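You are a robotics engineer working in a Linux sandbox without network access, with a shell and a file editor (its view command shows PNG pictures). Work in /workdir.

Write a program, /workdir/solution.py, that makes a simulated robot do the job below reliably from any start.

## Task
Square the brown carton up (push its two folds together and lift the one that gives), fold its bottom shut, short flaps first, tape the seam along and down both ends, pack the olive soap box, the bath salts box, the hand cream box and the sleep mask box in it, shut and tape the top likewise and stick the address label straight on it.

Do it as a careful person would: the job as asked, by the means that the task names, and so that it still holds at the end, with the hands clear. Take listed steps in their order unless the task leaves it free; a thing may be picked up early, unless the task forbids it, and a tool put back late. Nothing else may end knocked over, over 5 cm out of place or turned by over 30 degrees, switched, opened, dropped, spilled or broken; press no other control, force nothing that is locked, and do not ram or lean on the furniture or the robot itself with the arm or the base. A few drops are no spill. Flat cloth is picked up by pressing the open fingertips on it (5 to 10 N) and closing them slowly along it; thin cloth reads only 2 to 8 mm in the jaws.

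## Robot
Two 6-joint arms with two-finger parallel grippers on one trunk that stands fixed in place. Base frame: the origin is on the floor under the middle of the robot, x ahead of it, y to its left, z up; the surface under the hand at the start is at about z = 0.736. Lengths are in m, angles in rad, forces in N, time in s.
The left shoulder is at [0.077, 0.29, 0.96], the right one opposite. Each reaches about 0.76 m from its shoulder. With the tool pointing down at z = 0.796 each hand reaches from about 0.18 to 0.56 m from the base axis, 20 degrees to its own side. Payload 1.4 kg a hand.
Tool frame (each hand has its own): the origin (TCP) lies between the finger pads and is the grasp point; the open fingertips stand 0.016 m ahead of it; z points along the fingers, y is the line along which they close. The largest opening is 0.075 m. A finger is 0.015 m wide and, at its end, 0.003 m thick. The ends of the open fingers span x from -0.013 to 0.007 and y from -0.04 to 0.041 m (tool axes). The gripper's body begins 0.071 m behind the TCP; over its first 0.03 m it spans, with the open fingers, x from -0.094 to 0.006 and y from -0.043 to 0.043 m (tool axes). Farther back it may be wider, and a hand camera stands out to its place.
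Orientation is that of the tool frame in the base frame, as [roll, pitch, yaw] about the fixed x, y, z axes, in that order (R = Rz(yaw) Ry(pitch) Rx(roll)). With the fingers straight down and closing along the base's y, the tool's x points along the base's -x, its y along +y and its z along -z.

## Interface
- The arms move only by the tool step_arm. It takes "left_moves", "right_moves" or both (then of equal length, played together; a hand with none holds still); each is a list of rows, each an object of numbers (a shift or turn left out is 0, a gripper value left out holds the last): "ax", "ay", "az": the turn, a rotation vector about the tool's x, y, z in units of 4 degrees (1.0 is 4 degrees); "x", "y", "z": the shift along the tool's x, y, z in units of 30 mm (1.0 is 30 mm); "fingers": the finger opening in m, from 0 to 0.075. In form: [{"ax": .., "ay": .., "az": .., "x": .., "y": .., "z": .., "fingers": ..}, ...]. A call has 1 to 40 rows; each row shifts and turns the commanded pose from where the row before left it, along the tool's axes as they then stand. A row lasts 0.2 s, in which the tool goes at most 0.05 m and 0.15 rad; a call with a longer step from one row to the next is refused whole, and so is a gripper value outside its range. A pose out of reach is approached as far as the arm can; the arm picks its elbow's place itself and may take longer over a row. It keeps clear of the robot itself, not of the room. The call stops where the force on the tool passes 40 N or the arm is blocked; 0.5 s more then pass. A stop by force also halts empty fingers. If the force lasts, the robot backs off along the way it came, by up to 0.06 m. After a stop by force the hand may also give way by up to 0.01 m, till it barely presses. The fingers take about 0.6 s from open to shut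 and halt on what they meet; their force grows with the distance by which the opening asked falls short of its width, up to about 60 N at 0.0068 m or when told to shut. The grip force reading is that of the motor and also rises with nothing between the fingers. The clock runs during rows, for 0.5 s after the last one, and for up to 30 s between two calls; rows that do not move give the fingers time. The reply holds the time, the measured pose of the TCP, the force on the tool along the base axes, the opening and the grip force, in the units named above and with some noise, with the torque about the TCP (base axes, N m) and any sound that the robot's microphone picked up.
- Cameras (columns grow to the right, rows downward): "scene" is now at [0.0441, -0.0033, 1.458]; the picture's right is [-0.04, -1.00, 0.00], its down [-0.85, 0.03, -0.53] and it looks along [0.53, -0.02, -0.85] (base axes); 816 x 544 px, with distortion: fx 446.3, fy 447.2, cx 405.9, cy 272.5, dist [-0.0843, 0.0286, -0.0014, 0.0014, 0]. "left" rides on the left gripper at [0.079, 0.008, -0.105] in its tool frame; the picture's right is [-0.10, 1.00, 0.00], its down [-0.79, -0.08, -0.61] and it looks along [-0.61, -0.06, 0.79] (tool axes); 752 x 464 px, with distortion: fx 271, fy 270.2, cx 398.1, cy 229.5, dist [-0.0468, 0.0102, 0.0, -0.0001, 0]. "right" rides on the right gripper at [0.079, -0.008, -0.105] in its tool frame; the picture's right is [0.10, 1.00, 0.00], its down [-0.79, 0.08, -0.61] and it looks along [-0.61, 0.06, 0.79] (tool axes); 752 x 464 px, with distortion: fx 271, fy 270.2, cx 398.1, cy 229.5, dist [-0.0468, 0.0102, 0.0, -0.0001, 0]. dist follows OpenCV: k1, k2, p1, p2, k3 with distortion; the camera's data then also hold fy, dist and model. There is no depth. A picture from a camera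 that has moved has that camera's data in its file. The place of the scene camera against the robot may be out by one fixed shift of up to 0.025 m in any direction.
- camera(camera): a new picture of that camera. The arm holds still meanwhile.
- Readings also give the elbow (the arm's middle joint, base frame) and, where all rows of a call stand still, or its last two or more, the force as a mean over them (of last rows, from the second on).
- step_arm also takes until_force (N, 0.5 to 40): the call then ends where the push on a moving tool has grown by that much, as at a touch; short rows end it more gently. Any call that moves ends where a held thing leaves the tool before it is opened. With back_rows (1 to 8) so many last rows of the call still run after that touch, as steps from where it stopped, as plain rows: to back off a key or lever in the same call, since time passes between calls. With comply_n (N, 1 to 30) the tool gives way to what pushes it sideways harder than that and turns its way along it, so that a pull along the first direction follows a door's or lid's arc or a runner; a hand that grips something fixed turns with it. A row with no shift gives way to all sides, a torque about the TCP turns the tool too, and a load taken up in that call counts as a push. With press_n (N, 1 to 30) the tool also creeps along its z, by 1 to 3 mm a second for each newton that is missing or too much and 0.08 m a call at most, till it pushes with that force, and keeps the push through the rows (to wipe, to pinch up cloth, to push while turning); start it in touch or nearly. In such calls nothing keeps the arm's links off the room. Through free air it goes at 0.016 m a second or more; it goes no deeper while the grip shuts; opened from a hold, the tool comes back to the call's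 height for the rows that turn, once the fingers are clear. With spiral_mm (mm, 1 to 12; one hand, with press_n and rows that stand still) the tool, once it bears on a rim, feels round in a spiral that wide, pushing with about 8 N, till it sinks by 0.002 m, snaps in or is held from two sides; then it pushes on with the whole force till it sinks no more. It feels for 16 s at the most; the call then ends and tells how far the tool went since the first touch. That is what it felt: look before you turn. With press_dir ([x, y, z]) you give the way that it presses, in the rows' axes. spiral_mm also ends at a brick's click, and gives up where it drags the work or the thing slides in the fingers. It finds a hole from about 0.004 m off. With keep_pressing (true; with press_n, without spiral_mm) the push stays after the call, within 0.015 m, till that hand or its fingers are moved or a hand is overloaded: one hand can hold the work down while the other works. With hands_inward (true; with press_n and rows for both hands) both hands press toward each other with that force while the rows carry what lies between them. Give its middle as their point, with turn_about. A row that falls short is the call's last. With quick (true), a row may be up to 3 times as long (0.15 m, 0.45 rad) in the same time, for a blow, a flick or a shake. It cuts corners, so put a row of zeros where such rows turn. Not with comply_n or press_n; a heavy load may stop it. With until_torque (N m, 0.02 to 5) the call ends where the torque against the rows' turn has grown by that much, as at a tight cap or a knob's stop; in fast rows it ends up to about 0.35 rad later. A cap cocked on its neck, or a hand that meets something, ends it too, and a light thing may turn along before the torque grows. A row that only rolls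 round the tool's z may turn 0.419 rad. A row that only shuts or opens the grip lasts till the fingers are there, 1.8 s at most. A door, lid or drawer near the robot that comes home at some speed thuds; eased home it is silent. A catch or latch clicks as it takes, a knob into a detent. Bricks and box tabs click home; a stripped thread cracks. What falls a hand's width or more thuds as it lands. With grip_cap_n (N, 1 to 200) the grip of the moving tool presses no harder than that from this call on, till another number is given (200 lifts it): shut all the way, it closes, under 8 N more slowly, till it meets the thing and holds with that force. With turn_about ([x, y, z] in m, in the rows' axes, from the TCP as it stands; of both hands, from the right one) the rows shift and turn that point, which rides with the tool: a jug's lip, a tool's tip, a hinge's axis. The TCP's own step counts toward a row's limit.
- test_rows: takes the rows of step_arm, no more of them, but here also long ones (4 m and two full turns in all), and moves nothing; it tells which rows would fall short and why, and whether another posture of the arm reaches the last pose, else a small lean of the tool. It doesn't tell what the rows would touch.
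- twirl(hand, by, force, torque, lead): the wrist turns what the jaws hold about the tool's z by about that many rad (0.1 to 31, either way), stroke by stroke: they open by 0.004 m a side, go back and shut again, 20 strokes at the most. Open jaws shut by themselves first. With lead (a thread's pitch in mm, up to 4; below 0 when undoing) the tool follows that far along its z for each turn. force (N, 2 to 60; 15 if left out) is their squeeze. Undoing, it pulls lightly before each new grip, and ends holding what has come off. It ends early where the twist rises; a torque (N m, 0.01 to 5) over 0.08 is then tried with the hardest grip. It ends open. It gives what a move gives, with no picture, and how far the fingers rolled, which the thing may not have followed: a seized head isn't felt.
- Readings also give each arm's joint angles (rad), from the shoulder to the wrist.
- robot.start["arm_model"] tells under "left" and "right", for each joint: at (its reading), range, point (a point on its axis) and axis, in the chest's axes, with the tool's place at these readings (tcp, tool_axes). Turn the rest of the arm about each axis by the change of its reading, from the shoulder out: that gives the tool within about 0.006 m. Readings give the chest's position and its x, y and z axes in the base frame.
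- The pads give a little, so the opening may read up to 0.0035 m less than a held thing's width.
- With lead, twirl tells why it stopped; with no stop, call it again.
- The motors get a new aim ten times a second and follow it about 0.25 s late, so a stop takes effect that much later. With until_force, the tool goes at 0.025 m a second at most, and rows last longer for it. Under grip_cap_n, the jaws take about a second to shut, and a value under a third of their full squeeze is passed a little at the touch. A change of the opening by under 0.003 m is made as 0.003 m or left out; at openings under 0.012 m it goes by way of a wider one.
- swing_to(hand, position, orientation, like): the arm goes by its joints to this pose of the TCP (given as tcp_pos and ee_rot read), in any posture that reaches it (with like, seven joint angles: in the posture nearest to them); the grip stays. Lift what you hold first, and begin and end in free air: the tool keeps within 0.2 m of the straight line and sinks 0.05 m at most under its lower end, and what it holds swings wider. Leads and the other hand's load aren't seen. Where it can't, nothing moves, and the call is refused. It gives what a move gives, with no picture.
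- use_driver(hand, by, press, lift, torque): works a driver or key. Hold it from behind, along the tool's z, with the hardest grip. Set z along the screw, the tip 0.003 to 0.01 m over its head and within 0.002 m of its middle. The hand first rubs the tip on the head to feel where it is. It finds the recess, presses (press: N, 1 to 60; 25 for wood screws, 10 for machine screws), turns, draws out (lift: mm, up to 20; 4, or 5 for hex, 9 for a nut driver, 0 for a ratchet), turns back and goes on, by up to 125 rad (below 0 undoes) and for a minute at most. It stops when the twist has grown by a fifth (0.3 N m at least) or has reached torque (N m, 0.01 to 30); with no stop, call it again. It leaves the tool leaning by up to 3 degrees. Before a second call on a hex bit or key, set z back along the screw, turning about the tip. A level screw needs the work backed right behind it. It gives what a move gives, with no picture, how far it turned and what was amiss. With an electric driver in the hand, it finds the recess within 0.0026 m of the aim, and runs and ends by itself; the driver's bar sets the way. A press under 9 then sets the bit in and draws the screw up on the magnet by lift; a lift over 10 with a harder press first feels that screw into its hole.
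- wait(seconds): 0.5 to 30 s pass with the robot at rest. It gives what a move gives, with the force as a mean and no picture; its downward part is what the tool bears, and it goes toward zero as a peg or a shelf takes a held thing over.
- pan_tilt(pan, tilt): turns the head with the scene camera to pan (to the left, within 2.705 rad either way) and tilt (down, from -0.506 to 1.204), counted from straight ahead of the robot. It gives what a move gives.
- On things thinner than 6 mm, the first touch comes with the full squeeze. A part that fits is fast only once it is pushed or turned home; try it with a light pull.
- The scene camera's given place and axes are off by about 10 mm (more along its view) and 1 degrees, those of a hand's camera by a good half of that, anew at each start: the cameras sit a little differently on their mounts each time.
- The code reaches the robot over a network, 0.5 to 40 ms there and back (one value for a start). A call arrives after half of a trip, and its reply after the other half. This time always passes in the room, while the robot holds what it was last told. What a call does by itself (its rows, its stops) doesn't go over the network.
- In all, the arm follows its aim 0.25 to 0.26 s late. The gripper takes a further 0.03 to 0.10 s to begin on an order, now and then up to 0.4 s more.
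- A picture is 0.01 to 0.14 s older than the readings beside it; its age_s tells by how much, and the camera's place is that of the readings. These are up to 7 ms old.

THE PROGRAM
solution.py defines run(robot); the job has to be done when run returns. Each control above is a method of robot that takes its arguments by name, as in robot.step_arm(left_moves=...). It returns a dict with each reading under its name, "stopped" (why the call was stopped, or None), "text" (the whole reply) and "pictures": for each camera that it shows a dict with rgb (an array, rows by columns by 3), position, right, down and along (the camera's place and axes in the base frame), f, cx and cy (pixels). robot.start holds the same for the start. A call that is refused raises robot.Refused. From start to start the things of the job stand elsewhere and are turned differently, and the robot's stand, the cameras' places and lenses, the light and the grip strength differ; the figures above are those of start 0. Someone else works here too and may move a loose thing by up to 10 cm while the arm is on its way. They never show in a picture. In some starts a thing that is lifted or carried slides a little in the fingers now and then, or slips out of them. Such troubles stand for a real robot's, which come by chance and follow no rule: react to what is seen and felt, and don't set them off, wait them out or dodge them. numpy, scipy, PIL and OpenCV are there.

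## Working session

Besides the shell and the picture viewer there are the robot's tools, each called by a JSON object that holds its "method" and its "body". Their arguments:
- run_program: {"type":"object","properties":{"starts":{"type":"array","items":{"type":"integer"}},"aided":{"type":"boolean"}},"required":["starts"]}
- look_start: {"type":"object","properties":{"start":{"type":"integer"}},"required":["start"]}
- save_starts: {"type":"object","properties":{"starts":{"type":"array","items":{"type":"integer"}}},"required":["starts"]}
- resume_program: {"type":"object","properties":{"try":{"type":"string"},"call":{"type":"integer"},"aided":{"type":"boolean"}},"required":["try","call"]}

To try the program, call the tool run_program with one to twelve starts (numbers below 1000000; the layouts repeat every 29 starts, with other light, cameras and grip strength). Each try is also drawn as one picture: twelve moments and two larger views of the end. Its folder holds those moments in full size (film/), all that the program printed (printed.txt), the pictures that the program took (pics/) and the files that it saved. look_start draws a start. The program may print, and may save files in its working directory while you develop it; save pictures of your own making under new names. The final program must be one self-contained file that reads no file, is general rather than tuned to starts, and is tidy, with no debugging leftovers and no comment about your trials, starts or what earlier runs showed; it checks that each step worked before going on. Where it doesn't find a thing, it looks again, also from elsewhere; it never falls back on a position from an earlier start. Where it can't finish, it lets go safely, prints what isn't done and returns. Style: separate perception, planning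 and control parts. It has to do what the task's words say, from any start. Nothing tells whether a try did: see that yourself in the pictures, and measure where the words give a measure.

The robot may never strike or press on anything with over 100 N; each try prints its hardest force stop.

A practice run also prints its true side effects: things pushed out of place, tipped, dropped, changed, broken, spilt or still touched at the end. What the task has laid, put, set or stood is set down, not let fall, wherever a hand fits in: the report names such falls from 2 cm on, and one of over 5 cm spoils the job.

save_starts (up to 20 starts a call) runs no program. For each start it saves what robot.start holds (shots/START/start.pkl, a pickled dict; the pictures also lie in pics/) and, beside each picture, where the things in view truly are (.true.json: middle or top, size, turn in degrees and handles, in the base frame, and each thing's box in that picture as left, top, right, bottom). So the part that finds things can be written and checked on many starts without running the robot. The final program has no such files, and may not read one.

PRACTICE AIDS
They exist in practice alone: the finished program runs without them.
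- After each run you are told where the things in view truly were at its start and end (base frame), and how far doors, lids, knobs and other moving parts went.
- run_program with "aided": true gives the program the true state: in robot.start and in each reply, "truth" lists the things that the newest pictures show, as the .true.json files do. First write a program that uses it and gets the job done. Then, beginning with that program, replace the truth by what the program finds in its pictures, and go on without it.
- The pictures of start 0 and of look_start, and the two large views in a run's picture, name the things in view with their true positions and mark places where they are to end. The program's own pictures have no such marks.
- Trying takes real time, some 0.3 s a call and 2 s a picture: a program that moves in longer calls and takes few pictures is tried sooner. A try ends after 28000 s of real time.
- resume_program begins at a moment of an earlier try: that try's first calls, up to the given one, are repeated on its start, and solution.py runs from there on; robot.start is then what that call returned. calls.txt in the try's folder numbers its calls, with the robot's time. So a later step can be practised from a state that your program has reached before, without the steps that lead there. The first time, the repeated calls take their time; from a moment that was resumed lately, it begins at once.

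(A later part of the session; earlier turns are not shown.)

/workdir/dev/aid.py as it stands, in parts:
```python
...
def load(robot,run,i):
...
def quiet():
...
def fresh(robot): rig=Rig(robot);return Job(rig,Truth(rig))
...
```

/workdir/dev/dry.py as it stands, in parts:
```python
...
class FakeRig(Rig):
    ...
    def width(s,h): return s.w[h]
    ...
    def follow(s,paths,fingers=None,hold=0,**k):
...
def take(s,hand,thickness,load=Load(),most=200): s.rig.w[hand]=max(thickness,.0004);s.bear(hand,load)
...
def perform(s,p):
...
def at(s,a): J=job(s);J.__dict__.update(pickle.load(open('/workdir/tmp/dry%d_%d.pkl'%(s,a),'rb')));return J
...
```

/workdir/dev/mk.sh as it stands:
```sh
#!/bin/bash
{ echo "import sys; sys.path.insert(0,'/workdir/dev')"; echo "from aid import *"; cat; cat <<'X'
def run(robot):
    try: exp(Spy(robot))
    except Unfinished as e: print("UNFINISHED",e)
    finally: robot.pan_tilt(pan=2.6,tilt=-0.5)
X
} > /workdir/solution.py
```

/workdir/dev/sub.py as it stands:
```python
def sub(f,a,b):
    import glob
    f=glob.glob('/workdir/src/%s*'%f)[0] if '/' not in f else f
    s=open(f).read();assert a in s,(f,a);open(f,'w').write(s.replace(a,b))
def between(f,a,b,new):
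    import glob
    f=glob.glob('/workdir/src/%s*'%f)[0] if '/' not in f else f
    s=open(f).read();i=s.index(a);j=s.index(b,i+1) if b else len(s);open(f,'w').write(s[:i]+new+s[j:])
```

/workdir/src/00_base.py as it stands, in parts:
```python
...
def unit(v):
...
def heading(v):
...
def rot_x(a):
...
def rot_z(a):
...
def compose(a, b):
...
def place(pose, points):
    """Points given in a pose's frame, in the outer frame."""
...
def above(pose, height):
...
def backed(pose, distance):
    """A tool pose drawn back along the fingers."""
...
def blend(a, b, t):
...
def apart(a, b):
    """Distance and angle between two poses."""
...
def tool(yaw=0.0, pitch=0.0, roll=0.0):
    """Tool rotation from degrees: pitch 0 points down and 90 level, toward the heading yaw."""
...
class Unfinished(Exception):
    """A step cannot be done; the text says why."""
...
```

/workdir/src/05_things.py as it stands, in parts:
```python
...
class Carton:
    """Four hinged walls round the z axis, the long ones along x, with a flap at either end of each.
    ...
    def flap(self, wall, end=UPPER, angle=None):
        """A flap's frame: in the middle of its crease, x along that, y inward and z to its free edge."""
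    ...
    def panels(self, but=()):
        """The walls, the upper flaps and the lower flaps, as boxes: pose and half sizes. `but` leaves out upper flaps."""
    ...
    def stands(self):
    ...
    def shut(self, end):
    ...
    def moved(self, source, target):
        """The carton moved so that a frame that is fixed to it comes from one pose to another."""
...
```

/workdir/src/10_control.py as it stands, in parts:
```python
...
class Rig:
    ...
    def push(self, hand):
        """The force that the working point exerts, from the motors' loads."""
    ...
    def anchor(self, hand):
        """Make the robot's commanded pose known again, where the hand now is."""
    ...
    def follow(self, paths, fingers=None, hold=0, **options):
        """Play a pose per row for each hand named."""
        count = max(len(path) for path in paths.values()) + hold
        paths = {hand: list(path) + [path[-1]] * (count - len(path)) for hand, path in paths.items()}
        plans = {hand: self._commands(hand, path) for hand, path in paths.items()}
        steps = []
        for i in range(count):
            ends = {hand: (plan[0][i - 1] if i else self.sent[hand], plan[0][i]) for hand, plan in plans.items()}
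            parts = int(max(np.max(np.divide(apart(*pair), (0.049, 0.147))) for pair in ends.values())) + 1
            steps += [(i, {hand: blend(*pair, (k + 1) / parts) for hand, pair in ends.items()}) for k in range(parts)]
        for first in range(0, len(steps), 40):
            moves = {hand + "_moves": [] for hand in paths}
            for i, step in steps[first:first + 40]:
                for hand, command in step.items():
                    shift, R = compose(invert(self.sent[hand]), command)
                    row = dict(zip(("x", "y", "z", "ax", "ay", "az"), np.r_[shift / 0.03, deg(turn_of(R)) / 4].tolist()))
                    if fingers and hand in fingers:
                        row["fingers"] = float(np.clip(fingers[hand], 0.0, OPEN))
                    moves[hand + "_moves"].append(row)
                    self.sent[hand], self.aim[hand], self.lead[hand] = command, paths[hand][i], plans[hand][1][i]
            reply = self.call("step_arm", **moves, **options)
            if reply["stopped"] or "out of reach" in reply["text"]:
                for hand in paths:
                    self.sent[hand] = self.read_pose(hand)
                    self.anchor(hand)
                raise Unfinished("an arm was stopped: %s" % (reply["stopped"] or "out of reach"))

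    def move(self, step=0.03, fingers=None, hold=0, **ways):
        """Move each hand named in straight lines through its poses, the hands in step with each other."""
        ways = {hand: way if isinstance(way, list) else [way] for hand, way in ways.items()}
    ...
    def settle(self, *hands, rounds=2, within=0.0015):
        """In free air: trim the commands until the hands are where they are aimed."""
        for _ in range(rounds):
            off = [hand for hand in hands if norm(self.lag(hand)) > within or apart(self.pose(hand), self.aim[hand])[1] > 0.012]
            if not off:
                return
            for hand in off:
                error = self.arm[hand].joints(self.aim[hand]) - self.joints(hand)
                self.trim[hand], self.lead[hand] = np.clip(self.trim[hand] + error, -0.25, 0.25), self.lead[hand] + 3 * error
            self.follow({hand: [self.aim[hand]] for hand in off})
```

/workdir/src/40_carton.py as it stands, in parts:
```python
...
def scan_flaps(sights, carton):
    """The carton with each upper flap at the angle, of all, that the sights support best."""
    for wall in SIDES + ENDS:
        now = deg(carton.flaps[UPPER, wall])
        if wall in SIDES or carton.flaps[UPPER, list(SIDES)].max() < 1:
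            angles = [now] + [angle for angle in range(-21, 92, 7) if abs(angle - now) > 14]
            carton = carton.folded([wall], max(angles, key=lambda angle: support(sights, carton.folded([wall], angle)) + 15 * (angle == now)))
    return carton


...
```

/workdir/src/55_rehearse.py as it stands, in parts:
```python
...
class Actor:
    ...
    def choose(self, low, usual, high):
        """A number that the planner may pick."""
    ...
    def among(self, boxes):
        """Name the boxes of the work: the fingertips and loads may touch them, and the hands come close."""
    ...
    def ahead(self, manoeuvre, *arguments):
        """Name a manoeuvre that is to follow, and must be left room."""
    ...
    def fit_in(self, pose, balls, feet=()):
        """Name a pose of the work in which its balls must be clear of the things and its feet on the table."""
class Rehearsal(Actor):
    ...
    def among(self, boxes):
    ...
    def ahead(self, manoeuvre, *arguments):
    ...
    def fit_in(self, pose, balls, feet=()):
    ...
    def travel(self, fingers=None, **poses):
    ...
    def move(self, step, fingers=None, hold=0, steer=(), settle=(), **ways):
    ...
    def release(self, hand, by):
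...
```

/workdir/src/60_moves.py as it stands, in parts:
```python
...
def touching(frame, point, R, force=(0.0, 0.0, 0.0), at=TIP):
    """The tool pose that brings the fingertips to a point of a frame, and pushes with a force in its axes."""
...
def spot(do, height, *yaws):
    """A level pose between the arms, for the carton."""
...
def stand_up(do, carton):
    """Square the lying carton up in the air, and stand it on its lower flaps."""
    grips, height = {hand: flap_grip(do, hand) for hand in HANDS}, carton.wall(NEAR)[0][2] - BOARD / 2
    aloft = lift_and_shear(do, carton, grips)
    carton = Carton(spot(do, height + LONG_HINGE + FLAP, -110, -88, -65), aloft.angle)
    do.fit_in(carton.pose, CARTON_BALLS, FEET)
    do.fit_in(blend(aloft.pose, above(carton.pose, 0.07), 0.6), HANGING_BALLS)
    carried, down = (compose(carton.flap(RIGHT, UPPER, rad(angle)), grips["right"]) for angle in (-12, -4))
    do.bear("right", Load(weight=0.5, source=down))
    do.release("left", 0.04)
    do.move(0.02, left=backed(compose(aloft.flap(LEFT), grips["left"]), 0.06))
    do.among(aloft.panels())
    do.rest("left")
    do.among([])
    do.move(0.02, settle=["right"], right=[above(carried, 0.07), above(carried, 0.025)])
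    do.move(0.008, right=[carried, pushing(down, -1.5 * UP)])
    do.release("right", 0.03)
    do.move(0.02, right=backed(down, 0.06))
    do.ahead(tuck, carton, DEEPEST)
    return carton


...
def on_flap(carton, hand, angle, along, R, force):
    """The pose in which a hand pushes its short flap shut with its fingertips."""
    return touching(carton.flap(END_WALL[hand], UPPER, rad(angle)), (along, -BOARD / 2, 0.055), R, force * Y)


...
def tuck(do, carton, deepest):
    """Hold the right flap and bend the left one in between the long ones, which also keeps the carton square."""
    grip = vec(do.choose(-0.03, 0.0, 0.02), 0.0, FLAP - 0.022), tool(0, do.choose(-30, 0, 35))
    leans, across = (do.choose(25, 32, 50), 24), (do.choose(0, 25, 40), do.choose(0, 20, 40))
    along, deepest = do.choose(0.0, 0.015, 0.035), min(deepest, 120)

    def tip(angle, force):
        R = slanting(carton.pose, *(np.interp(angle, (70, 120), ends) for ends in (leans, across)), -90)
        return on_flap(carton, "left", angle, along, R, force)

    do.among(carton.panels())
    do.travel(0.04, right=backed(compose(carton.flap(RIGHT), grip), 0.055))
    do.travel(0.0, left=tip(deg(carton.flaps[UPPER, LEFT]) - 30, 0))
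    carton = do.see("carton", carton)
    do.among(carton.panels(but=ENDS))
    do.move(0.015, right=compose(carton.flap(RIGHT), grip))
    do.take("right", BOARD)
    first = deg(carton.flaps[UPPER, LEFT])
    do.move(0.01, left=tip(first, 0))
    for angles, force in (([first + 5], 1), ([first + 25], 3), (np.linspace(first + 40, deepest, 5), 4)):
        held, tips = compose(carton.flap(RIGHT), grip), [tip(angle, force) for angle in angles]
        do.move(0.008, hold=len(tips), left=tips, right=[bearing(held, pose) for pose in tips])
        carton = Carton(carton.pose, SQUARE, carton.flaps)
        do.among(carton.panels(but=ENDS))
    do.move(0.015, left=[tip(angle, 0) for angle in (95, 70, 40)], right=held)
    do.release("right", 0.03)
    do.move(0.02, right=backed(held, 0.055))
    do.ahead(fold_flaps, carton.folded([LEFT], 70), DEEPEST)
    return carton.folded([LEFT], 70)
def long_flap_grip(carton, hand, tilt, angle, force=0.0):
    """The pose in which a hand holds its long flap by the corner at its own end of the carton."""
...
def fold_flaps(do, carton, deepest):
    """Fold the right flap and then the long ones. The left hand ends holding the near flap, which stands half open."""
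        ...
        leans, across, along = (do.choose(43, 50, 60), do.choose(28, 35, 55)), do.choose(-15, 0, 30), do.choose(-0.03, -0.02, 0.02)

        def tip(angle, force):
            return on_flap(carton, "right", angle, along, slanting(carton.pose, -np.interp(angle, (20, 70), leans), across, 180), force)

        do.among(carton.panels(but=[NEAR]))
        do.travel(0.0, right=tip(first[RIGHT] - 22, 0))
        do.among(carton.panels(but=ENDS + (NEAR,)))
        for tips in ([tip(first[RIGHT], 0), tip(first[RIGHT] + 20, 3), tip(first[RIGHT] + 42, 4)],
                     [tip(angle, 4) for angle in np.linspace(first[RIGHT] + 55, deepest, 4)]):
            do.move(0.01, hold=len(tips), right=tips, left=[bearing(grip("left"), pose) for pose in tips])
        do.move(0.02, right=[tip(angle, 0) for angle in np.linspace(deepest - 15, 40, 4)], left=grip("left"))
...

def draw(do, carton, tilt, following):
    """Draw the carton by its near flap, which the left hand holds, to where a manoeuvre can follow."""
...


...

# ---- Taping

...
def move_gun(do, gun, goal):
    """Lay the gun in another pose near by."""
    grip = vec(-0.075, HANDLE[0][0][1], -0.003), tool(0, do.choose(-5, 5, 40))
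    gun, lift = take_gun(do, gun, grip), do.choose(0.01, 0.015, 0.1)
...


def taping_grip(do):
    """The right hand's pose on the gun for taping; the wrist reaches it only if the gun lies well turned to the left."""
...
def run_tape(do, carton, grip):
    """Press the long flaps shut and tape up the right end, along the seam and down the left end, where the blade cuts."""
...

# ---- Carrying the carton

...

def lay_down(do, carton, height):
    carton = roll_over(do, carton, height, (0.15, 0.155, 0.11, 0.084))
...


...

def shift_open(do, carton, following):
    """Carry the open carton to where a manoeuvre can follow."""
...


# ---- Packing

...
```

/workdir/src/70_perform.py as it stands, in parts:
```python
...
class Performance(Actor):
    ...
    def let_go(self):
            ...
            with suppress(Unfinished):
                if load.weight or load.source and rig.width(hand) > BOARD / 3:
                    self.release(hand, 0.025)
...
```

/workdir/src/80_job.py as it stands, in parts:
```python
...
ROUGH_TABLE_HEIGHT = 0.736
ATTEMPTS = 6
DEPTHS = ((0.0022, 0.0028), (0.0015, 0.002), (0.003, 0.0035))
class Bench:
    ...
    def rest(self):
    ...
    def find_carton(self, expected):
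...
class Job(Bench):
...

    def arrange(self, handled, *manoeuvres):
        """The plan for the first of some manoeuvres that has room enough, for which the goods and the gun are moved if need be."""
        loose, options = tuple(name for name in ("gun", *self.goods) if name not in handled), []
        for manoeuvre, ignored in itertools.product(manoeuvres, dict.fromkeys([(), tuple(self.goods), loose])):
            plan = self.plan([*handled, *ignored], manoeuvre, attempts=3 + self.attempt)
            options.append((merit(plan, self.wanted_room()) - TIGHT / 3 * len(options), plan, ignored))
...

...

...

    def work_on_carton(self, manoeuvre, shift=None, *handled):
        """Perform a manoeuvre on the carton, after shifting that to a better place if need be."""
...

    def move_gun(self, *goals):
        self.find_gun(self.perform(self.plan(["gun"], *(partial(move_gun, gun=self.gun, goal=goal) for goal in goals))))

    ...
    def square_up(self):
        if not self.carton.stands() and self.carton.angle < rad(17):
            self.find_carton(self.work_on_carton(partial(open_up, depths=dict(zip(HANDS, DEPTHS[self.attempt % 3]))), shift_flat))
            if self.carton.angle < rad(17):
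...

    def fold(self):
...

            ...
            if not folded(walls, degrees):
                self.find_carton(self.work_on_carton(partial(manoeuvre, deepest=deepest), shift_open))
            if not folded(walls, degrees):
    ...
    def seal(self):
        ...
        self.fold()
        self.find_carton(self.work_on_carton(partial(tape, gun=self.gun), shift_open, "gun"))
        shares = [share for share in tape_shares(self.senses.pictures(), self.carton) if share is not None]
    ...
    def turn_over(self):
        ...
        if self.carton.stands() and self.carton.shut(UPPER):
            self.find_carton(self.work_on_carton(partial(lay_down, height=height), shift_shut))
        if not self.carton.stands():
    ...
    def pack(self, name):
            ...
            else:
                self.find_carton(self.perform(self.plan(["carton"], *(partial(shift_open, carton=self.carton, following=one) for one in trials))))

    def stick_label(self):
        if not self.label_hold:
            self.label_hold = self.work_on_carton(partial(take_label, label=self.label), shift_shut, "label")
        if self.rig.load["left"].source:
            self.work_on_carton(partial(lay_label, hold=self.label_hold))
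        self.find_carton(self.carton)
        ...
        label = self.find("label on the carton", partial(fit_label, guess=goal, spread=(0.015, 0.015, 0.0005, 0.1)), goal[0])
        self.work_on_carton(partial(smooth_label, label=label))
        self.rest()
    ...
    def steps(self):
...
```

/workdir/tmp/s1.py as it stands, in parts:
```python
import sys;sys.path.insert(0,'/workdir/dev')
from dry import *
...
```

```bash
cd /workdir && cp -r src tmp/src_082 && cat > tmp/e.py <<'E'
import sys;sys.path.insert(0,'/workdir/dev')
from sub import *
sub('10','''                    self.anchor(hand)
                raise Unfinished(''','''                    self.anchor(hand)
                if "left the tool" in reply["text"] and not any(self.load[hand].source for hand in paths):    # it had only grazed both fingers
                    reached = np.argmin(np.sum([[apart(pose, self.aim[hand])[0] for pose in path] for hand, path in paths.items()], 0))
                    return self.follow({hand: path[reached:] for hand, path in paths.items()}, fingers, **options)
                raise Unfinished(''')
sub('10','''            for hand in off:
                error =''','''            for hand in off:
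                if norm(self.lag(hand)) > 0.006 and self.push(hand) @ unit(self.lag(hand)) < -11:
                    raise Unfinished("the %s hand has met something" % hand)
                error =''')
sub('70','if load.weight or load.source and rig.width(hand) > BOARD / 3:','if rig.width(hand) > BOARD / 3:')
sub('40','angles = [now] + [angle for angle in range(-21, 92, 7) if abs(angle - now) > 14]',
        'angles = [now] + [angle for angle in (*range(-21, 60 if wall in SIDES else 85, 7), 90) if abs(angle - now) > 14]')
sub('40','''"""The carton with each upper flap at the angle, of all, that the sights support best."""''','''"""The carton with each upper flap at the angle, of all at which it can rest, that the sights support best."""''')
sub('60','Carton(spot(do, height + LONG_HINGE + FLAP, -110, -88, -65), aloft.angle)','Carton(spot(do, height + LONG_HINGE + FLAP, -105, -82, -60), rad(69))')
sub('60','''(([first + 5], 1), ([first + 25], 3), (np.linspace(first + 40, deepest, 5), 4)):
        held, tips = compose(carton.flap(RIGHT), grip), [tip(angle, force) for angle in angles]''','''(([first + 5], 1), ([first + 22], 4.8), (np.linspace(first + 40, deepest, 5), 4.8)):
        held, tips = compose(carton.flap(RIGHT), grip), [tip(angle, force) for angle in angles]''')
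sub('60','''    """The pose in which a hand pushes its short flap shut with its fingertips."""
    return touching(carton.flap(END_WALL[hand], UPPER, rad(angle)), (along, -BOARD / 2, 0.055), R, force * Y)''','''    """The pose in which a hand pushes its short flap shut with its fingertips. The crease gets softer as it bends."""
    force *= np.interp(angle, (60, 110), (1, 0.8))
    return touching(carton.flap(END_WALL[hand], UPPER, rad(angle)), (along, -BOARD / 2, 0.055), R, force * Y)''')
sub('60','''tip(first[RIGHT] + 20, 3), tip(first[RIGHT] + 42, 4)],
                     [tip(angle, 4) for''','''tip(first[RIGHT] + 20, 4.8), tip(first[RIGHT] + 42, 4.8)],
                     [tip(angle, 4.8) for''')
sub('60','leans, across = (do.choose(25, 32, 50), 24)','leans, across = (do.choose(30, 38, 50), 24)')
between('60','def draw(do, carton, tilt','# ---- Taping','''def draw(do, carton, hand, grip, following, *yaws):
    """Draw the carton by a flap, which a hand holds in the pose grip(carton), to where a manoeuvre can follow."""
    do.among([])
    goal = spot(do, carton.pose[0][2], *yaws)
    way = [carton.at(blend(carton.pose, goal, t)[:2]) for t in np.linspace(0, 1, 4)]
    for carton in way[1:]:
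        do.fit_in(carton.pose, CARTON_BALLS, FEET)
    do.move(0.015, **{hand: [above(grip(one), 0.004) for one in way] + [grip(carton)]})
    do.release(hand, 0.03)
    do.move(0.02, **{hand: backed(grip(carton), 0.05)})
    do.ahead(following, carton)
    return carton


def fold(do, carton, deepest):
    carton, tilt = fold_flaps(do, carton, deepest)
    do.among(carton.panels())
    do.rest("right")
    return draw(do, carton, "left", lambda carton: long_flap_grip(carton, "left", tilt, 42),
                lambda do, carton: run_tape(do, carton, taping_grip(do)), -80, -55, -30)


''')
between('60','def shift_open(','# ---- Packing','''def shift_open(do, carton, following, wall):
    """Take the open carton by the flap of a wall, and draw it to where a manoeuvre can follow."""
    hand = "left" if wall in (LEFT, NEAR) else "right"
    own = vec(do.choose(-0.42, -0.1, 0.3) * (LONG, SHORT)[wall % 2], 0.0, FLAP - 0.018), tool(0, do.choose(-35, 15, 75), 180 * (wall >= FAR))

    def grip(carton):
        return compose(carton.flap(wall), own)

    do.among(carton.panels())
    do.travel(0.04, **{hand: backed(grip(carton), 0.06)})
    carton = do.see("carton", carton)
    do.among(carton.panels(but=[wall]))
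    do.move(0.015, **{hand: grip(carton)})
    do.take(hand, BOARD)
    return draw(do, carton, hand, grip, following, -115, -80, -30)


def shifts(carton, following):
    """The manoeuvres that move the carton, as it now is, to where another can follow."""
    if not carton.stands():
        ways = [shift_flat] if carton.angle < rad(17) else []
    elif carton.shut(UPPER):
        ways = [shift_shut]
    else:
        ways = [partial(shift_open, wall=wall) for wall in range(4) if carton.flaps[UPPER, wall] < rad(62 if wall in SIDES else 30)]
    return [partial(way, carton=carton, following=following) for way in ways]


''')
between('60','# ---- Carrying the carton','def lay_down(','''# ---- Turning the carton over, and moving it

def roll_over(do, carton, height, lifts):
    """Pinch the carton's end walls between the closed fingertips, and roll it a quarter turn away from the robot at these heights."""
    R = {hand: rot_x(rad(do.choose(35, 65, 95))) @ tool(0, SIDE[hand] * do.choose(35, 50, 66), do.choose(-105, -90, -75)) for hand in HANDS}

    def tips(pose, gap, force, down=0.0):
        return {hand: touching(pose, -SIDE[hand] * (END + gap) * X, pose[1] @ R[hand], SIDE[hand] * force * X - down * pose[1][2]) for hand in HANDS}

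    start = place(carton.pose, -0.012 * UP), rot_z(heading(carton.pose[1][:, 0]))
    goal = spot(do, height, -115, -88, -60)
    way = [compose(blend((vec(*start[0][:2], height), start[1]), goal, t), (lift * UP, rot_x(-rad(angle))))
           for t, angle, lift in zip((0.4, 1, 1, 1), (10, 45, 80, 88), lifts)]
    do.among(carton.panels())
    do.travel(0.0, **tips(start, 0.025, 0))
    do.see("carton", carton)
    do.move(0.01, **tips(start, 0, 0))
    do.move(0.01, **tips(start, 0, 11))
    do.among([])
    for pose in way[:-1]:
        do.move(0.015, **tips(pose, 0, 11, -0.5))
    for gap, force, down in ((0, 11, 1.5), (0, 0, 0), (0.025, 0, 0)):
        do.move(0.01, **tips(way[-1], gap, force, down))
    carton = carton.moved(start, compose(goal, (lifts[-1] * UP, rot_x(-SQUARE))))
    do.fit_in(above(goal, 0.03), CARTON_BALLS, FEET)
    do.fit_in((place(carton.pose, -0.045 * UP), goal[1]), CARTON_BALLS, [(0.0, 0.05, 0.0)])
    return carton


''')
sub('80','ATTEMPTS = 6','ATTEMPTS = 8')
sub('80','''    def arrange(self, handled, *manoeuvres):
        """The plan for the first of some manoeuvres that has room enough, for which the goods and the gun are moved if need be."""''','''    def arrange(self, handled, *groups):
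        """A plan from the first of some groups of manoeuvres that has room enough, for which the goods and the gun are moved if need be."""''')
sub('80','''        for manoeuvre, ignored in itertools.product(manoeuvres, dict.fromkeys([(), tuple(self.goods), loose])):
            plan = self.plan([*handled, *ignored], manoeuvre, attempts''','''        for manoeuvres, ignored in itertools.product(filter(None, groups), dict.fromkeys([(), tuple(self.goods), loose])):
            plan = self.plan([*handled, *ignored], *manoeuvres, attempts''')
between('80','    def work_on_carton(','    def move_gun(','''    def work_on_carton(self, manoeuvre, *handled, most_shifts=1):
        """Perform a manoeuvre on the carton, after shifting that to a better place if need be."""
        for shifts_left in range(most_shifts, -1, -1):
            direct = partial(manoeuvre, carton=self.carton)
            plan = self.arrange(["carton", *handled], [direct], shifts_left and shifts(self.carton, manoeuvre))
            if plan.manoeuvre is direct:
                return self.perform(plan)
            self.find_carton(self.perform(plan))

''')
sub('80','DEPTHS[self.attempt % 3]))), shift_flat))','DEPTHS[self.attempt % 3])))))')
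sub('80','deepest=deepest), shift_open))','deepest=deepest)))')
sub('80','gun=self.gun), shift_open, "gun"))','gun=self.gun), "gun"))')
sub('80','height=height), shift_shut))','height=height)))')
sub('80','*(partial(shift_open, carton=self.carton, following=one) for one in trials)','*(shift for one in trials for shift in shifts(self.carton, one))')
sub('80','label=self.label), shift_shut, "label")','label=self.label), "label")')
sub('80','hold=self.label_hold))','hold=self.label_hold), most_shifts=0)')
sub('80','partial(smooth_label, label=label))','partial(smooth_label, label=label), most_shifts=0)')
E
python3 tmp/e.py
timeout 570 python3 dev/dry.py "[0,2,9,27]" > tmp/dry1.txt; cat tmp/dry1.txt
```

```text
0 ok sim 843 cpu 40 move_gun*2 move_box*3
2 ok sim 970 cpu 92 move_gun*2 shift_open*2 shift_shut*1 move_box*4
    move_gun(0.46 -0.58 39) -4 take_gun:342 r.reach, -2 take_gun:345 r.reach [2s]
    set_upright(0.47 -0.14 -92) -2 try_packing:589 fit [11s]
    move_gun(0.70 -0.45 22) -4 lay_gun:355 r.reach, 4 move_gun:362 r.reach [0s]
9 ok sim 1035 cpu 99 move_gun*2 shift_flat*1 shift_open*1 shift_shut*1 move_box*6
    tuck(0.36 -0.24 -97) -3 fold_flaps:284 r.J6, 4 fold_flaps:288 r.J6 [3s]
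27 ok sim 898 cpu 91 move_gun*2 shift_flat*1 shift_open*1 move_box*2
    tuck(0.37 -0.25 -95) -3 fold_flaps:284 r.J6, 2 fold_flaps:288 r.J6 [6s]
```

```bash
cd /workdir && cat > tmp/e.py <<'E'
import sys;sys.path.insert(0,'/workdir/dev')
from sub import *
sub('60','grip = vec(-0.075, HANDLE[0][0][1], -0.003), tool(0, do.choose(-5, 5, 40))','grip = vec(do.choose(-0.09, -0.07, -0.06), HANDLE[0][0][1], -0.003), tool(0, do.choose(-5, 5, 45))')
E
python3 tmp/e.py; dev/mk.sh <<E
def exp(robot): quiet();steps(fresh(robot),attempts=5)
E
```

```text
(no output)
```

{"method": "run_program", "body": {"starts": [29,30,31,32,33,34,35,36,37,38], "aided": true}}

```text
start 29: the program ran to its end; ended at 724 s after 436 calls; force stops 0; side effects: none; picture: runs/083_start29/film.png
truly, at the start (base frame, m): brown carton middle [0.432, -0.17, 0.738], turned -104.0 degrees; olive soap box middle [0.35, 0.076, 0.752], turned 108.0 degrees; brown carton inside top [0.389, -0.159, 0.82], turned -104.0 degrees; bath salts box middle [0.347, 0.195, 0.757], turned -50.0 degrees; hand cream box middle [0.48, 0.068, 0.752], turned -93.0 degrees; sleep mask box middle [0.474, 0.229, 0.75], turned -176.0 degrees; address label middle [0.607, 0.041, 0.811], turned -107.0 degrees; brown carton left bottom flap middle [0.355, -0.119, 0.745], turned to 0.0 degrees (shut 90.0, open 0.0); brown carton front bottom flap middle [0.343, -0.148, 0.738], turned to 0.0 degrees (shut 90.0, open 0.0); twine spool middle [0.457, 0.327, 0.778], turned -95.0 degrees; brown carton left wall middle [0.439, -0.14, 0.745], turned to 2.0 degrees (shut 90.0, open 0.0); brown carton back bottom flap middle [0.305, -0.303, 0.747], turned to 0.0 degrees (shut 90.0, open 0.0); brown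 carton back wall middle [0.394, -0.325, 0.747], turned to 178.0 degrees (shut 90.0, open 0.0); brown carton left top flap middle [0.524, -0.161, 0.745], turned to 0.0 degrees (shut 90.0, open 0.0); brown carton front top flap middle [0.521, -0.192, 0.738], turned to 0.0 degrees (shut 90.0, open 0.0); brown carton back top flap middle [0.482, -0.347, 0.747], turned to 0.0 degrees (shut 90.0, open 0.0)
truly, at the end (base frame, m): brown carton middle [0.281, -0.133, 0.868], turned -61.0 degrees; olive soap box middle [0.35, 0.076, 0.752], turned 108.0 degrees; brown carton inside top [0.353, -0.094, 0.912], turned -61.0 degrees; bath salts box middle [0.347, 0.195, 0.757], turned -50.0 degrees; hand cream box middle [0.48, 0.069, 0.752], turned -93.0 degrees; sleep mask box middle [0.474, 0.229, 0.75], turned -176.0 degrees; address label middle [0.607, 0.041, 0.811], turned -107.0 degrees; brown carton left bottom flap middle [0.31, -0.033, 0.955], turned to 2.7 degrees (shut 90.0, open 0.0); brown carton right bottom flap middle [0.416, -0.227, 0.955], turned to 0.5 degrees (shut 90.0, open 0.0); brown carton left wall middle [0.31, -0.031, 0.868], turned to 63.6 degrees (shut 90.0, open 0.0); brown carton back bottom flap middle [0.444, -0.125, 0.959], turned to 0.6 degrees (shut 90.0, open 0.0); brown carton front bottom flap middle [0.281, -0.134, 0.959], turned to -1.4 degrees (shut 90.0, open 0.0); brown carton back wall middle [0.444, -0.125, 0.868], turned to 116.4 degrees (shut 90.0, open 0.0); brown carton right wall middle [0.416, -0.228, 0.868], turned to 63.6 degrees (shut 90.0, open 0.0); brown carton left top flap middle [0.31, -0.031, 0.78], turned to -0.5 degrees (shut 90.0, open 0.0); brown carton back top flap middle [0.444, -0.125, 0.776], turned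 to 0.2 degrees (shut 90.0, open 0.0)
truly, parts that move: brown carton left bottom flap turns from 90 (shut) to 0 (open) degrees: 0 at the start, -37.6 to 18.7 on the way, 2.7 at the end; brown carton front bottom flap turns from 90 (shut) to 0 (open) degrees: 0 at the start, -5.5 to 1.3 on the way, -1.4 at the end; brown carton left wall turns from 90 (shut) to 0 (open) degrees: 2 at the start, 2 to 131.2 on the way, 63.6 at the end; brown carton back bottom flap turns from 90 (shut) to 0 (open) degrees: 0 at the start, -1.6 to 0.9 on the way, 0.6 at the end; brown carton back wall turns from 90 (shut) to 0 (open) degrees: 178 at the start, 48.8 to 178 on the way, 116.4 at the end; brown carton left top flap turns from 90 (shut) to 0 (open) degrees: 0 at the start, -0.6 to 0 on the way, -0.5 at the end; brown carton front top flap turns from 90 (shut) to 0 (open) degrees: 0 at the start, -0.2 to 2 on the way, 0.8 at the end; brown carton back top flap turns from 90 (shut) to 0 (open) degrees: 0 at the start, -1.2 to 0.4 on the way, 0.2 at the end
/workdir/dev/dev.py:65: UserWarning: Optimal rotation is not uniquely or poorly defined for the given sets of vectors.
  R=Rotation.align_vectors(B-B.mean(0),A-A.mean(0))[0].as_matrix();P=(B.mean(0)-R@A.mean(0),R)
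Trouble with shutting and taping the bottom: the flaps have sprung back.
Trouble with shutting and taping the bottom: the flaps have sprung back.
Trouble with shutting and taping the bottom: the left hand has slipped or is caught.
Trouble with shutting and taping the bottom: the flaps have sprung back.
Trouble with shutting and taping the bottom: the left hand has slipped or is caught.

start 30: the program ran to its end; ended at 618 s after 431 calls; force stops 0; side effects: none; picture: runs/083_start30/film.png
truly, at the start (base frame, m): brown carton middle [0.458, -0.155, 0.733], turned -73.0 degrees; olive soap box middle [0.402, 0.045, 0.746], turned -75.0 degrees; brown carton inside top [0.415, -0.168, 0.815], turned -73.0 degrees; bath salts box middle [0.312, 0.086, 0.75], turned -59.0 degrees; hand cream box middle [0.317, 0.202, 0.746], turned 105.0 degrees; sleep mask box middle [0.444, 0.127, 0.744], turned -176.0 degrees; address label middle [0.562, 0.077, 0.807], turned -121.0 degrees; brown carton left bottom flap middle [0.365, -0.152, 0.74], turned to 0.0 degrees (shut 90.0, open 0.0); brown carton front bottom flap middle [0.37, -0.182, 0.733], turned to 0.0 degrees (shut 90.0, open 0.0); brown carton left wall middle [0.449, -0.127, 0.74], turned to 2.0 degrees (shut 90.0, open 0.0); twine spool middle [0.411, 0.301, 0.776], turned -89.0 degrees; brown carton back bottom flap middle [0.417, -0.335, 0.743], turned to 0.0 degrees (shut 90.0, open 0.0); brown carton back wall middle [0.504, -0.308, 0.743], turned to 178.0 degrees (shut 90.0, open 0.0); brown carton left top flap middle [0.533, -0.101, 0.74], turned to 0.0 degrees (shut 90.0, open 0.0); brown carton front top flap middle [0.545, -0.129, 0.733], turned to 0.0 degrees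 (shut 90.0, open 0.0); label feeder middle [0.584, 0.064, 0.769], turned -121.0 degrees
truly, at the end (base frame, m): brown carton middle [0.255, -0.14, 0.863], turned -55.0 degrees; olive soap box middle [0.404, 0.047, 0.746], turned -70.0 degrees; brown carton inside top [0.322, -0.093, 0.908], turned -55.0 degrees; bath salts box middle [0.312, 0.086, 0.75], turned -59.0 degrees; sleep mask box middle [0.444, 0.127, 0.744], turned -176.0 degrees; address label middle [0.562, 0.077, 0.807], turned -121.0 degrees; brown carton right bottom flap middle [0.4, -0.23, 0.951], turned to 1.3 degrees (shut 90.0, open 0.0); red tape gun middle [0.46, -0.571, 0.761], turned 40.0 degrees; brown carton right wall middle [0.4, -0.23, 0.863], turned to 55.5 degrees (shut 90.0, open 0.0); brown carton front bottom flap middle [0.255, -0.141, 0.954], turned to -1.2 degrees (shut 90.0, open 0.0); brown carton right top flap middle [0.4, -0.23, 0.776], turned to 0.3 degrees (shut 90.0, open 0.0); brown carton back bottom flap middle [0.418, -0.137, 0.954], turned to 0.5 degrees (shut 90.0, open 0.0); brown carton left bottom flap middle [0.274, -0.043, 0.95], turned to -5.6 degrees (shut 90.0, open 0.0); note pad middle [0.414, -0.769, 0.738], turned -97.0 degrees; brown carton back wall middle [0.418, -0.137, 0.863], turned to 124.5 degrees (shut 90.0, open 0.0)
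truly, parts that move: brown carton left bottom flap turns from 90 (shut) to 0 (open) degrees: 0 at the start, -38.3 to 2.3 on the way, -5.6 at the end; brown carton front bottom flap turns from 90 (shut) to 0 (open) degrees: 0 at the start, -1.6 to 0.7 on the way, -1.2 at the end; brown carton left wall turns from 90 (shut) to 0 (open) degrees: 2 at the start, 2 to 129 on the way, 55.5 at the end; brown carton back bottom flap turns from 90 (shut) to 0 (open) degrees: 0 at the start, -1.4 to 2.7 on the way, 0.5 at the end; brown carton back wall turns from 90 (shut) to 0 (open) degrees: 178 at the start, 51 to 178 on the way, 124.5 at the end; brown carton left top flap turns from 90 (shut) to 0 (open) degrees: 0 at the start, -0.3 to 0.3 on the way, 0.3 at the end; brown carton front top flap turns from 90 (shut) to 0 (open) degrees: 0 at the start, 0 to 1.5 on the way, 1.4 at the end; brown carton back top flap turns from 90 (shut) to 0 (open) degrees: 0 at the start, -0.8 to 0.8 on the way, -0.2 at the end
Trouble with squaring the carton up: an arm was stopped: stopped in row 3 (left hand): the held thing left the tool; the commanded
Trouble with shutting and taping the bottom: the flaps have sprung back.
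Trouble with shutting and taping the bottom: the flaps have sprung back.
Trouble with shutting and taping the bottom: the flaps have sprung back.
Trouble with shutting and taping the bottom: the flaps have sprung back.
Trouble with shutting and taping the bottom: the flaps have sprung back.

start 31: the program ran to its end; ended at 596 s after 261 calls; force stops 0; side effects: supply carton right bottom is still touched; picture: runs/083_start31/film.png
truly, at the start (base frame, m): brown carton middle [0.534, -0.117, 0.742], turned -97.0 degrees; olive soap box middle [0.438, 0.154, 0.756], turned 140.0 degrees; brown carton inside top [0.489, -0.112, 0.824], turned -97.0 degrees; bath salts box middle [0.462, 0.265, 0.761], turned -42.0 degrees; hand cream box middle [0.529, 0.102, 0.756], turned -77.0 degrees; sleep mask box middle [0.625, 0.311, 0.754], turned -54.0 degrees; address label middle [0.644, 0.173, 0.816], turned -111.0 degrees; brown carton front bottom flap middle [0.443, -0.106, 0.742], turned to 0.0 degrees (shut 90.0, open 0.0); brown carton left bottom flap middle [0.451, -0.077, 0.749], turned to 0.0 degrees (shut 90.0, open 0.0); brown carton back bottom flap middle [0.423, -0.265, 0.752], turned to 0.0 degrees (shut 90.0, open 0.0); brown carton right bottom flap middle [0.424, -0.295, 0.745], turned to -0.0 degrees (shut 90.0, open 0.0); brown carton left wall middle [0.537, -0.087, 0.749], turned to 2.0 degrees (shut 90.0, open 0.0); brown carton back wall middle [0.514, -0.276, 0.752], turned to 178.0 degrees (shut 90.0, open 0.0); twine spool middle [0.523, 0.396, 0.783], turned -86.0 degrees; brown carton left top flap middle [0.624, -0.098, 0.749], turned to 0.0 degrees (shut 90.0, open 0.0); brown carton front top flap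 middle [0.624, -0.128, 0.742], turned to 0.0 degrees (shut 90.0, open 0.0)
truly, at the end (base frame, m): brown carton middle [0.597, -0.46, 0.904], turned 154.0 degrees; olive soap box middle [0.457, 0.161, 0.756], turned 121.0 degrees; brown carton inside top [0.557, -0.545, 0.905], turned 154.0 degrees; bath salts box middle [0.463, 0.267, 0.761], turned -44.0 degrees; hand cream box middle [0.529, 0.102, 0.756], turned -77.0 degrees; sleep mask box middle [0.625, 0.311, 0.754], turned -54.0 degrees; address label middle [0.644, 0.173, 0.816], turned -111.0 degrees; brown carton right bottom flap middle [0.424, -0.474, 1.003], turned to -10.8 degrees (shut 90.0, open 0.0); brown carton back bottom flap middle [0.443, -0.551, 0.96], turned to -0.6 degrees (shut 90.0, open 0.0); brown carton right wall middle [0.423, -0.434, 0.926], turned to 45.9 degrees (shut 90.0, open 0.0); brown carton back wall middle [0.441, -0.502, 0.883], turned to 134.1 degrees (shut 90.0, open 0.0); brown carton right top flap middle [0.421, -0.388, 0.852], turned to -0.1 degrees (shut 90.0, open 0.0); brown carton back top flap middle [0.439, -0.453, 0.806], turned to 0.6 degrees (shut 90.0, open 0.0); brown carton front bottom flap middle [0.599, -0.51, 0.981], turned to 1.3 degrees (shut 90.0, open 0.0); brown carton left bottom flap middle [0.618, -0.58, 0.931], turned to -8.9 degrees (shut 90.0, open 0.0); red tape gun middle [0.462, -0.582, 0.769], turned 39.0 degrees
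truly, parts that move: brown carton front bottom flap turns from 90 (shut) to 0 (open) degrees: 0 at the start, 0 to 1.4 on the way, 1.3 at the end; brown carton left bottom flap turns from 90 (shut) to 0 (open) degrees: 0 at the start, -39.7 to 1.6 on the way, -8.9 at the end; brown carton back bottom flap turns from 90 (shut) to 0 (open) degrees: 0 at the start, -1.8 to 0.3 on the way, -0.6 at the end; brown carton right bottom flap turns from 90 (shut) to 0 (open) degrees: -0 at the start, -22.7 to 1.9 on the way, -10.8 at the end; brown carton left wall turns from 90 (shut) to 0 (open) degrees: 2 at the start, 2 to 130.1 on the way, 54.8 at the end; brown carton back wall turns from 90 (shut) to 0 (open) degrees: 178 at the start, 49.9 to 178 on the way, 134.1 at the end; brown carton left top flap turns from 90 (shut) to 0 (open) degrees: 0 at the start, -0.6 to 1.5 on the way, 1.3 at the end; brown carton front top flap turns from 90 (shut) to 0 (open) degrees: 0 at the start, -1.2 to 1.4 on the way, -1.2 at the end
Trouble with shutting and taping the bottom: the carton is not to be seen.
Trouble with shutting and taping the bottom: the carton is not to be seen.
Trouble with shutting and taping the bottom: the carton is not to be seen.
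Trouble with shutting and taping the bottom: the carton is not to be seen.
Trouble with shutting and taping the bottom: the carton is not to be seen.

start 32: the program ran to its end; ended at 746 s after 419 calls; force stops 1, the hardest at 40 N; side effects: none; picture: runs/083_start32/film.png
truly, at the start (base frame, m): olive soap box middle [0.38, 0.002, 0.749], turned 7.0 degrees; brown carton inside top [0.358, -0.271, 0.819], turned -98.0 degrees; bath salts box middle [0.526, 0.123, 0.754], turned 6.0 degrees; hand cream box middle [0.365, -0.089, 0.749], turned 144.0 degrees; sleep mask box middle [0.411, 0.133, 0.748], turned 153.0 degrees; address label middle [0.631, -0.038, 0.81], turned -83.0 degrees; brown carton left bottom flap middle [0.32, -0.235, 0.744], turned to 0.0 degrees (shut 90.0, open 0.0); brown carton front bottom flap middle [0.312, -0.264, 0.737], turned to 0.0 degrees (shut 90.0, open 0.0); twine spool middle [0.481, 0.225, 0.777], turned -96.0 degrees; brown carton left wall middle [0.407, -0.247, 0.744], turned to 2.0 degrees (shut 90.0, open 0.0); brown carton back bottom flap middle [0.29, -0.423, 0.747], turned to 0.0 degrees (shut 90.0, open 0.0); brown carton back wall middle [0.381, -0.435, 0.747], turned to 178.0 degrees (shut 90.0, open 0.0); brown carton left top flap middle [0.493, -0.259, 0.744], turned to 0.0 degrees (shut 90.0, open 0.0); brown carton front top flap middle [0.493, -0.289, 0.737], turned to 0.0 degrees (shut 90.0, open 0.0); brown carton back top flap middle [0.471, -0.448, 0.747], turned to 0.0 degrees (shut 90.0, open 0.0); toilet roll middle [0.699, 0.19, 0.784], turned 84.0 degrees
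truly, at the end (base frame, m): brown carton middle [0.26, -0.184, 0.867], turned -62.0 degrees; olive soap box middle [0.382, 0.008, 0.749], turned 4.0 degrees; bath salts box middle [0.526, 0.123, 0.754], turned 6.0 degrees; sleep mask box middle [0.411, 0.133, 0.748], turned 153.0 degrees; address label middle [0.631, -0.038, 0.81], turned -83.0 degrees; brown carton right bottom flap middle [0.392, -0.285, 0.954], turned to 1.4 degrees (shut 90.0, open 0.0); brown carton right wall middle [0.393, -0.286, 0.867], turned to 59.6 degrees (shut 90.0, open 0.0); red tape gun middle [0.462, -0.583, 0.764], turned 45.0 degrees; brown carton back bottom flap middle [0.424, -0.19, 0.958], turned to -1.0 degrees (shut 90.0, open 0.0); brown carton front bottom flap middle [0.259, -0.184, 0.958], turned to -1.3 degrees (shut 90.0, open 0.0); brown carton right top flap middle [0.392, -0.286, 0.779], turned to 0.9 degrees (shut 90.0, open 0.0); brown carton back wall middle [0.423, -0.19, 0.867], turned to 120.4 degrees (shut 90.0, open 0.0); brown carton left bottom flap middle [0.291, -0.09, 0.954], turned to 3.2 degrees (shut 90.0, open 0.0); brown carton back top flap middle [0.422, -0.19, 0.775], turned to 1.3 degrees (shut 90.0, open 0.0); brown carton front top flap middle [0.261, -0.183, 0.775], turned to 1.2 degrees (shut 90.0, open 0.0); note pad middle [0.353, -0.838, 0.741], turned -104.0 degrees
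truly, parts that move: brown carton left bottom flap turns from 90 (shut) to 0 (open) degrees: 0 at the start, -50.5 to 18.6 on the way, 3.2 at the end; brown carton front bottom flap turns from 90 (shut) to 0 (open) degrees: 0 at the start, -5.8 to 0.3 on the way, -1.3 at the end; brown carton left wall turns from 90 (shut) to 0 (open) degrees: 2 at the start, 2 to 130.3 on the way, 59.6 at the end; brown carton back bottom flap turns from 90 (shut) to 0 (open) degrees: 0 at the start, -1.4 to 1.9 on the way, -1 at the end; brown carton back wall turns from 90 (shut) to 0 (open) degrees: 178 at the start, 49.7 to 178 on the way, 120.4 at the end; brown carton left top flap turns from 90 (shut) to 0 (open) degrees: 0 at the start, -1 to 0 on the way, -0.1 at the end; brown carton front top flap turns from 90 (shut) to 0 (open) degrees: 0 at the start, 0 to 1.7 on the way, 1.2 at the end; brown carton back top flap turns from 90 (shut) to 0 (open) degrees: 0 at the start, -1.1 to 1.3 on the way, 1.3 at the end
Trouble with shutting and taping the bottom: the flaps have sprung back.
Trouble with shutting and taping the bottom: the left hand has slipped or is caught.
Trouble with shutting and taping the bottom: the flaps have sprung back.
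Trouble with shutting and taping the bottom: an arm was stopped: stopped in row 13 (left hand): the force on the tool passed its l
Trouble with shutting and taping the bottom: the flaps have sprung back.

start 33: the program ran to its end; ended at 624 s after 414 calls; force stops 0; side effects: none; picture: runs/083_start33/film.png
truly, at the start (base frame, m): brown carton middle [0.474, -0.181, 0.741], turned -88.0 degrees; olive soap box middle [0.349, -0.011, 0.755], turned 148.0 degrees; brown carton inside top [0.429, -0.182, 0.822], turned -88.0 degrees; bath salts box middle [0.313, 0.107, 0.76], turned 126.0 degrees; hand cream box middle [0.467, 0.001, 0.755], turned -37.0 degrees; sleep mask box middle [0.471, 0.157, 0.753], turned 58.0 degrees; address label middle [0.582, 0.032, 0.814], turned -88.0 degrees; brown carton front bottom flap middle [0.382, -0.184, 0.741], turned to 0.0 degrees (shut 90.0, open 0.0); brown carton back bottom flap middle [0.387, -0.344, 0.75], turned to 0.0 degrees (shut 90.0, open 0.0); brown carton left bottom flap middle [0.385, -0.154, 0.747], turned to 0.0 degrees (shut 90.0, open 0.0); brown carton back wall middle [0.479, -0.341, 0.75], turned to 178.0 degrees (shut 90.0, open 0.0); twine spool middle [0.439, 0.278, 0.78], turned -88.0 degrees; brown carton left wall middle [0.473, -0.151, 0.747], turned to 2.0 degrees (shut 90.0, open 0.0); brown carton left top flap middle [0.56, -0.148, 0.747], turned to 0.0 degrees (shut 90.0, open 0.0); brown carton front top flap middle [0.565, -0.178, 0.741], turned to 0.0 degrees (shut 90.0, open 0.0); brown carton back top flap middle [0.57, -0.338, 0.75], turned to 0.0 degrees (shut 90.0, open 0.0)
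truly, at the end (base frame, m): brown carton middle [0.307, -0.172, 0.87], turned -61.0 degrees; olive soap box middle [0.364, 0.011, 0.755], turned 169.0 degrees; bath salts box middle [0.313, 0.107, 0.76], turned 126.0 degrees; sleep mask box middle [0.471, 0.157, 0.753], turned 58.0 degrees; address label middle [0.582, 0.032, 0.814], turned -88.0 degrees; brown carton right bottom flap middle [0.442, -0.271, 0.958], turned to 0.9 degrees (shut 90.0, open 0.0); brown carton right wall middle [0.442, -0.272, 0.87], turned to 59.2 degrees (shut 90.0, open 0.0); red tape gun middle [0.461, -0.583, 0.768], turned 39.0 degrees; brown carton front bottom flap middle [0.306, -0.172, 0.962], turned to -1.4 degrees (shut 90.0, open 0.0); brown carton back bottom flap middle [0.47, -0.176, 0.962], turned to 0.0 degrees (shut 90.0, open 0.0); brown carton right top flap middle [0.442, -0.272, 0.783], turned to 0.5 degrees (shut 90.0, open 0.0); brown carton back wall middle [0.47, -0.176, 0.87], turned to 120.8 degrees (shut 90.0, open 0.0); brown carton left bottom flap middle [0.336, -0.077, 0.958], turned to 2.8 degrees (shut 90.0, open 0.0); brown carton front top flap middle [0.308, -0.171, 0.779], turned to 1.1 degrees (shut 90.0, open 0.0); note pad middle [0.463, -0.792, 0.745], turned -96.0 degrees; brown carton back top flap middle [0.47, -0.176, 0.779], turned to 0.5 degrees (shut 90.0, open 0.0)
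truly, parts that move: brown carton front bottom flap turns from 90 (shut) to 0 (open) degrees: 0 at the start, -4.8 to 1.5 on the way, -1.4 at the end; brown carton back bottom flap turns from 90 (shut) to 0 (open) degrees: 0 at the start, -1.8 to 0 on the way, 0 at the end; brown carton left bottom flap turns from 90 (shut) to 0 (open) degrees: 0 at the start, -41.2 to 14.9 on the way, 2.8 at the end; brown carton back wall turns from 90 (shut) to 0 (open) degrees: 178 at the start, 47.4 to 178 on the way, 120.8 at the end; brown carton left wall turns from 90 (shut) to 0 (open) degrees: 2 at the start, 2 to 132.6 on the way, 59.2 at the end; brown carton left top flap turns from 90 (shut) to 0 (open) degrees: 0 at the start, -0.4 to 0.5 on the way, 0.5 at the end; brown carton front top flap turns from 90 (shut) to 0 (open) degrees: 0 at the start, 0 to 1.5 on the way, 1.1 at the end; brown carton back top flap turns from 90 (shut) to 0 (open) degrees: 0 at the start, 0 to 1.2 on the way, 0.5 at the end
Trouble with shutting and taping the bottom: the flaps have sprung back.
Trouble with shutting and taping the bottom: the flaps have sprung back.
Trouble with shutting and taping the bottom: the flaps have sprung back.
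Trouble with shutting and taping the bottom: the flaps have sprung back.
Trouble with shutting and taping the bottom: the flaps have sprung back.

start 34: the program ran to its end; ended at 654 s after 360 calls; force stops 1, the hardest at 40 N; side effects: none; picture: runs/083_start34/film.png
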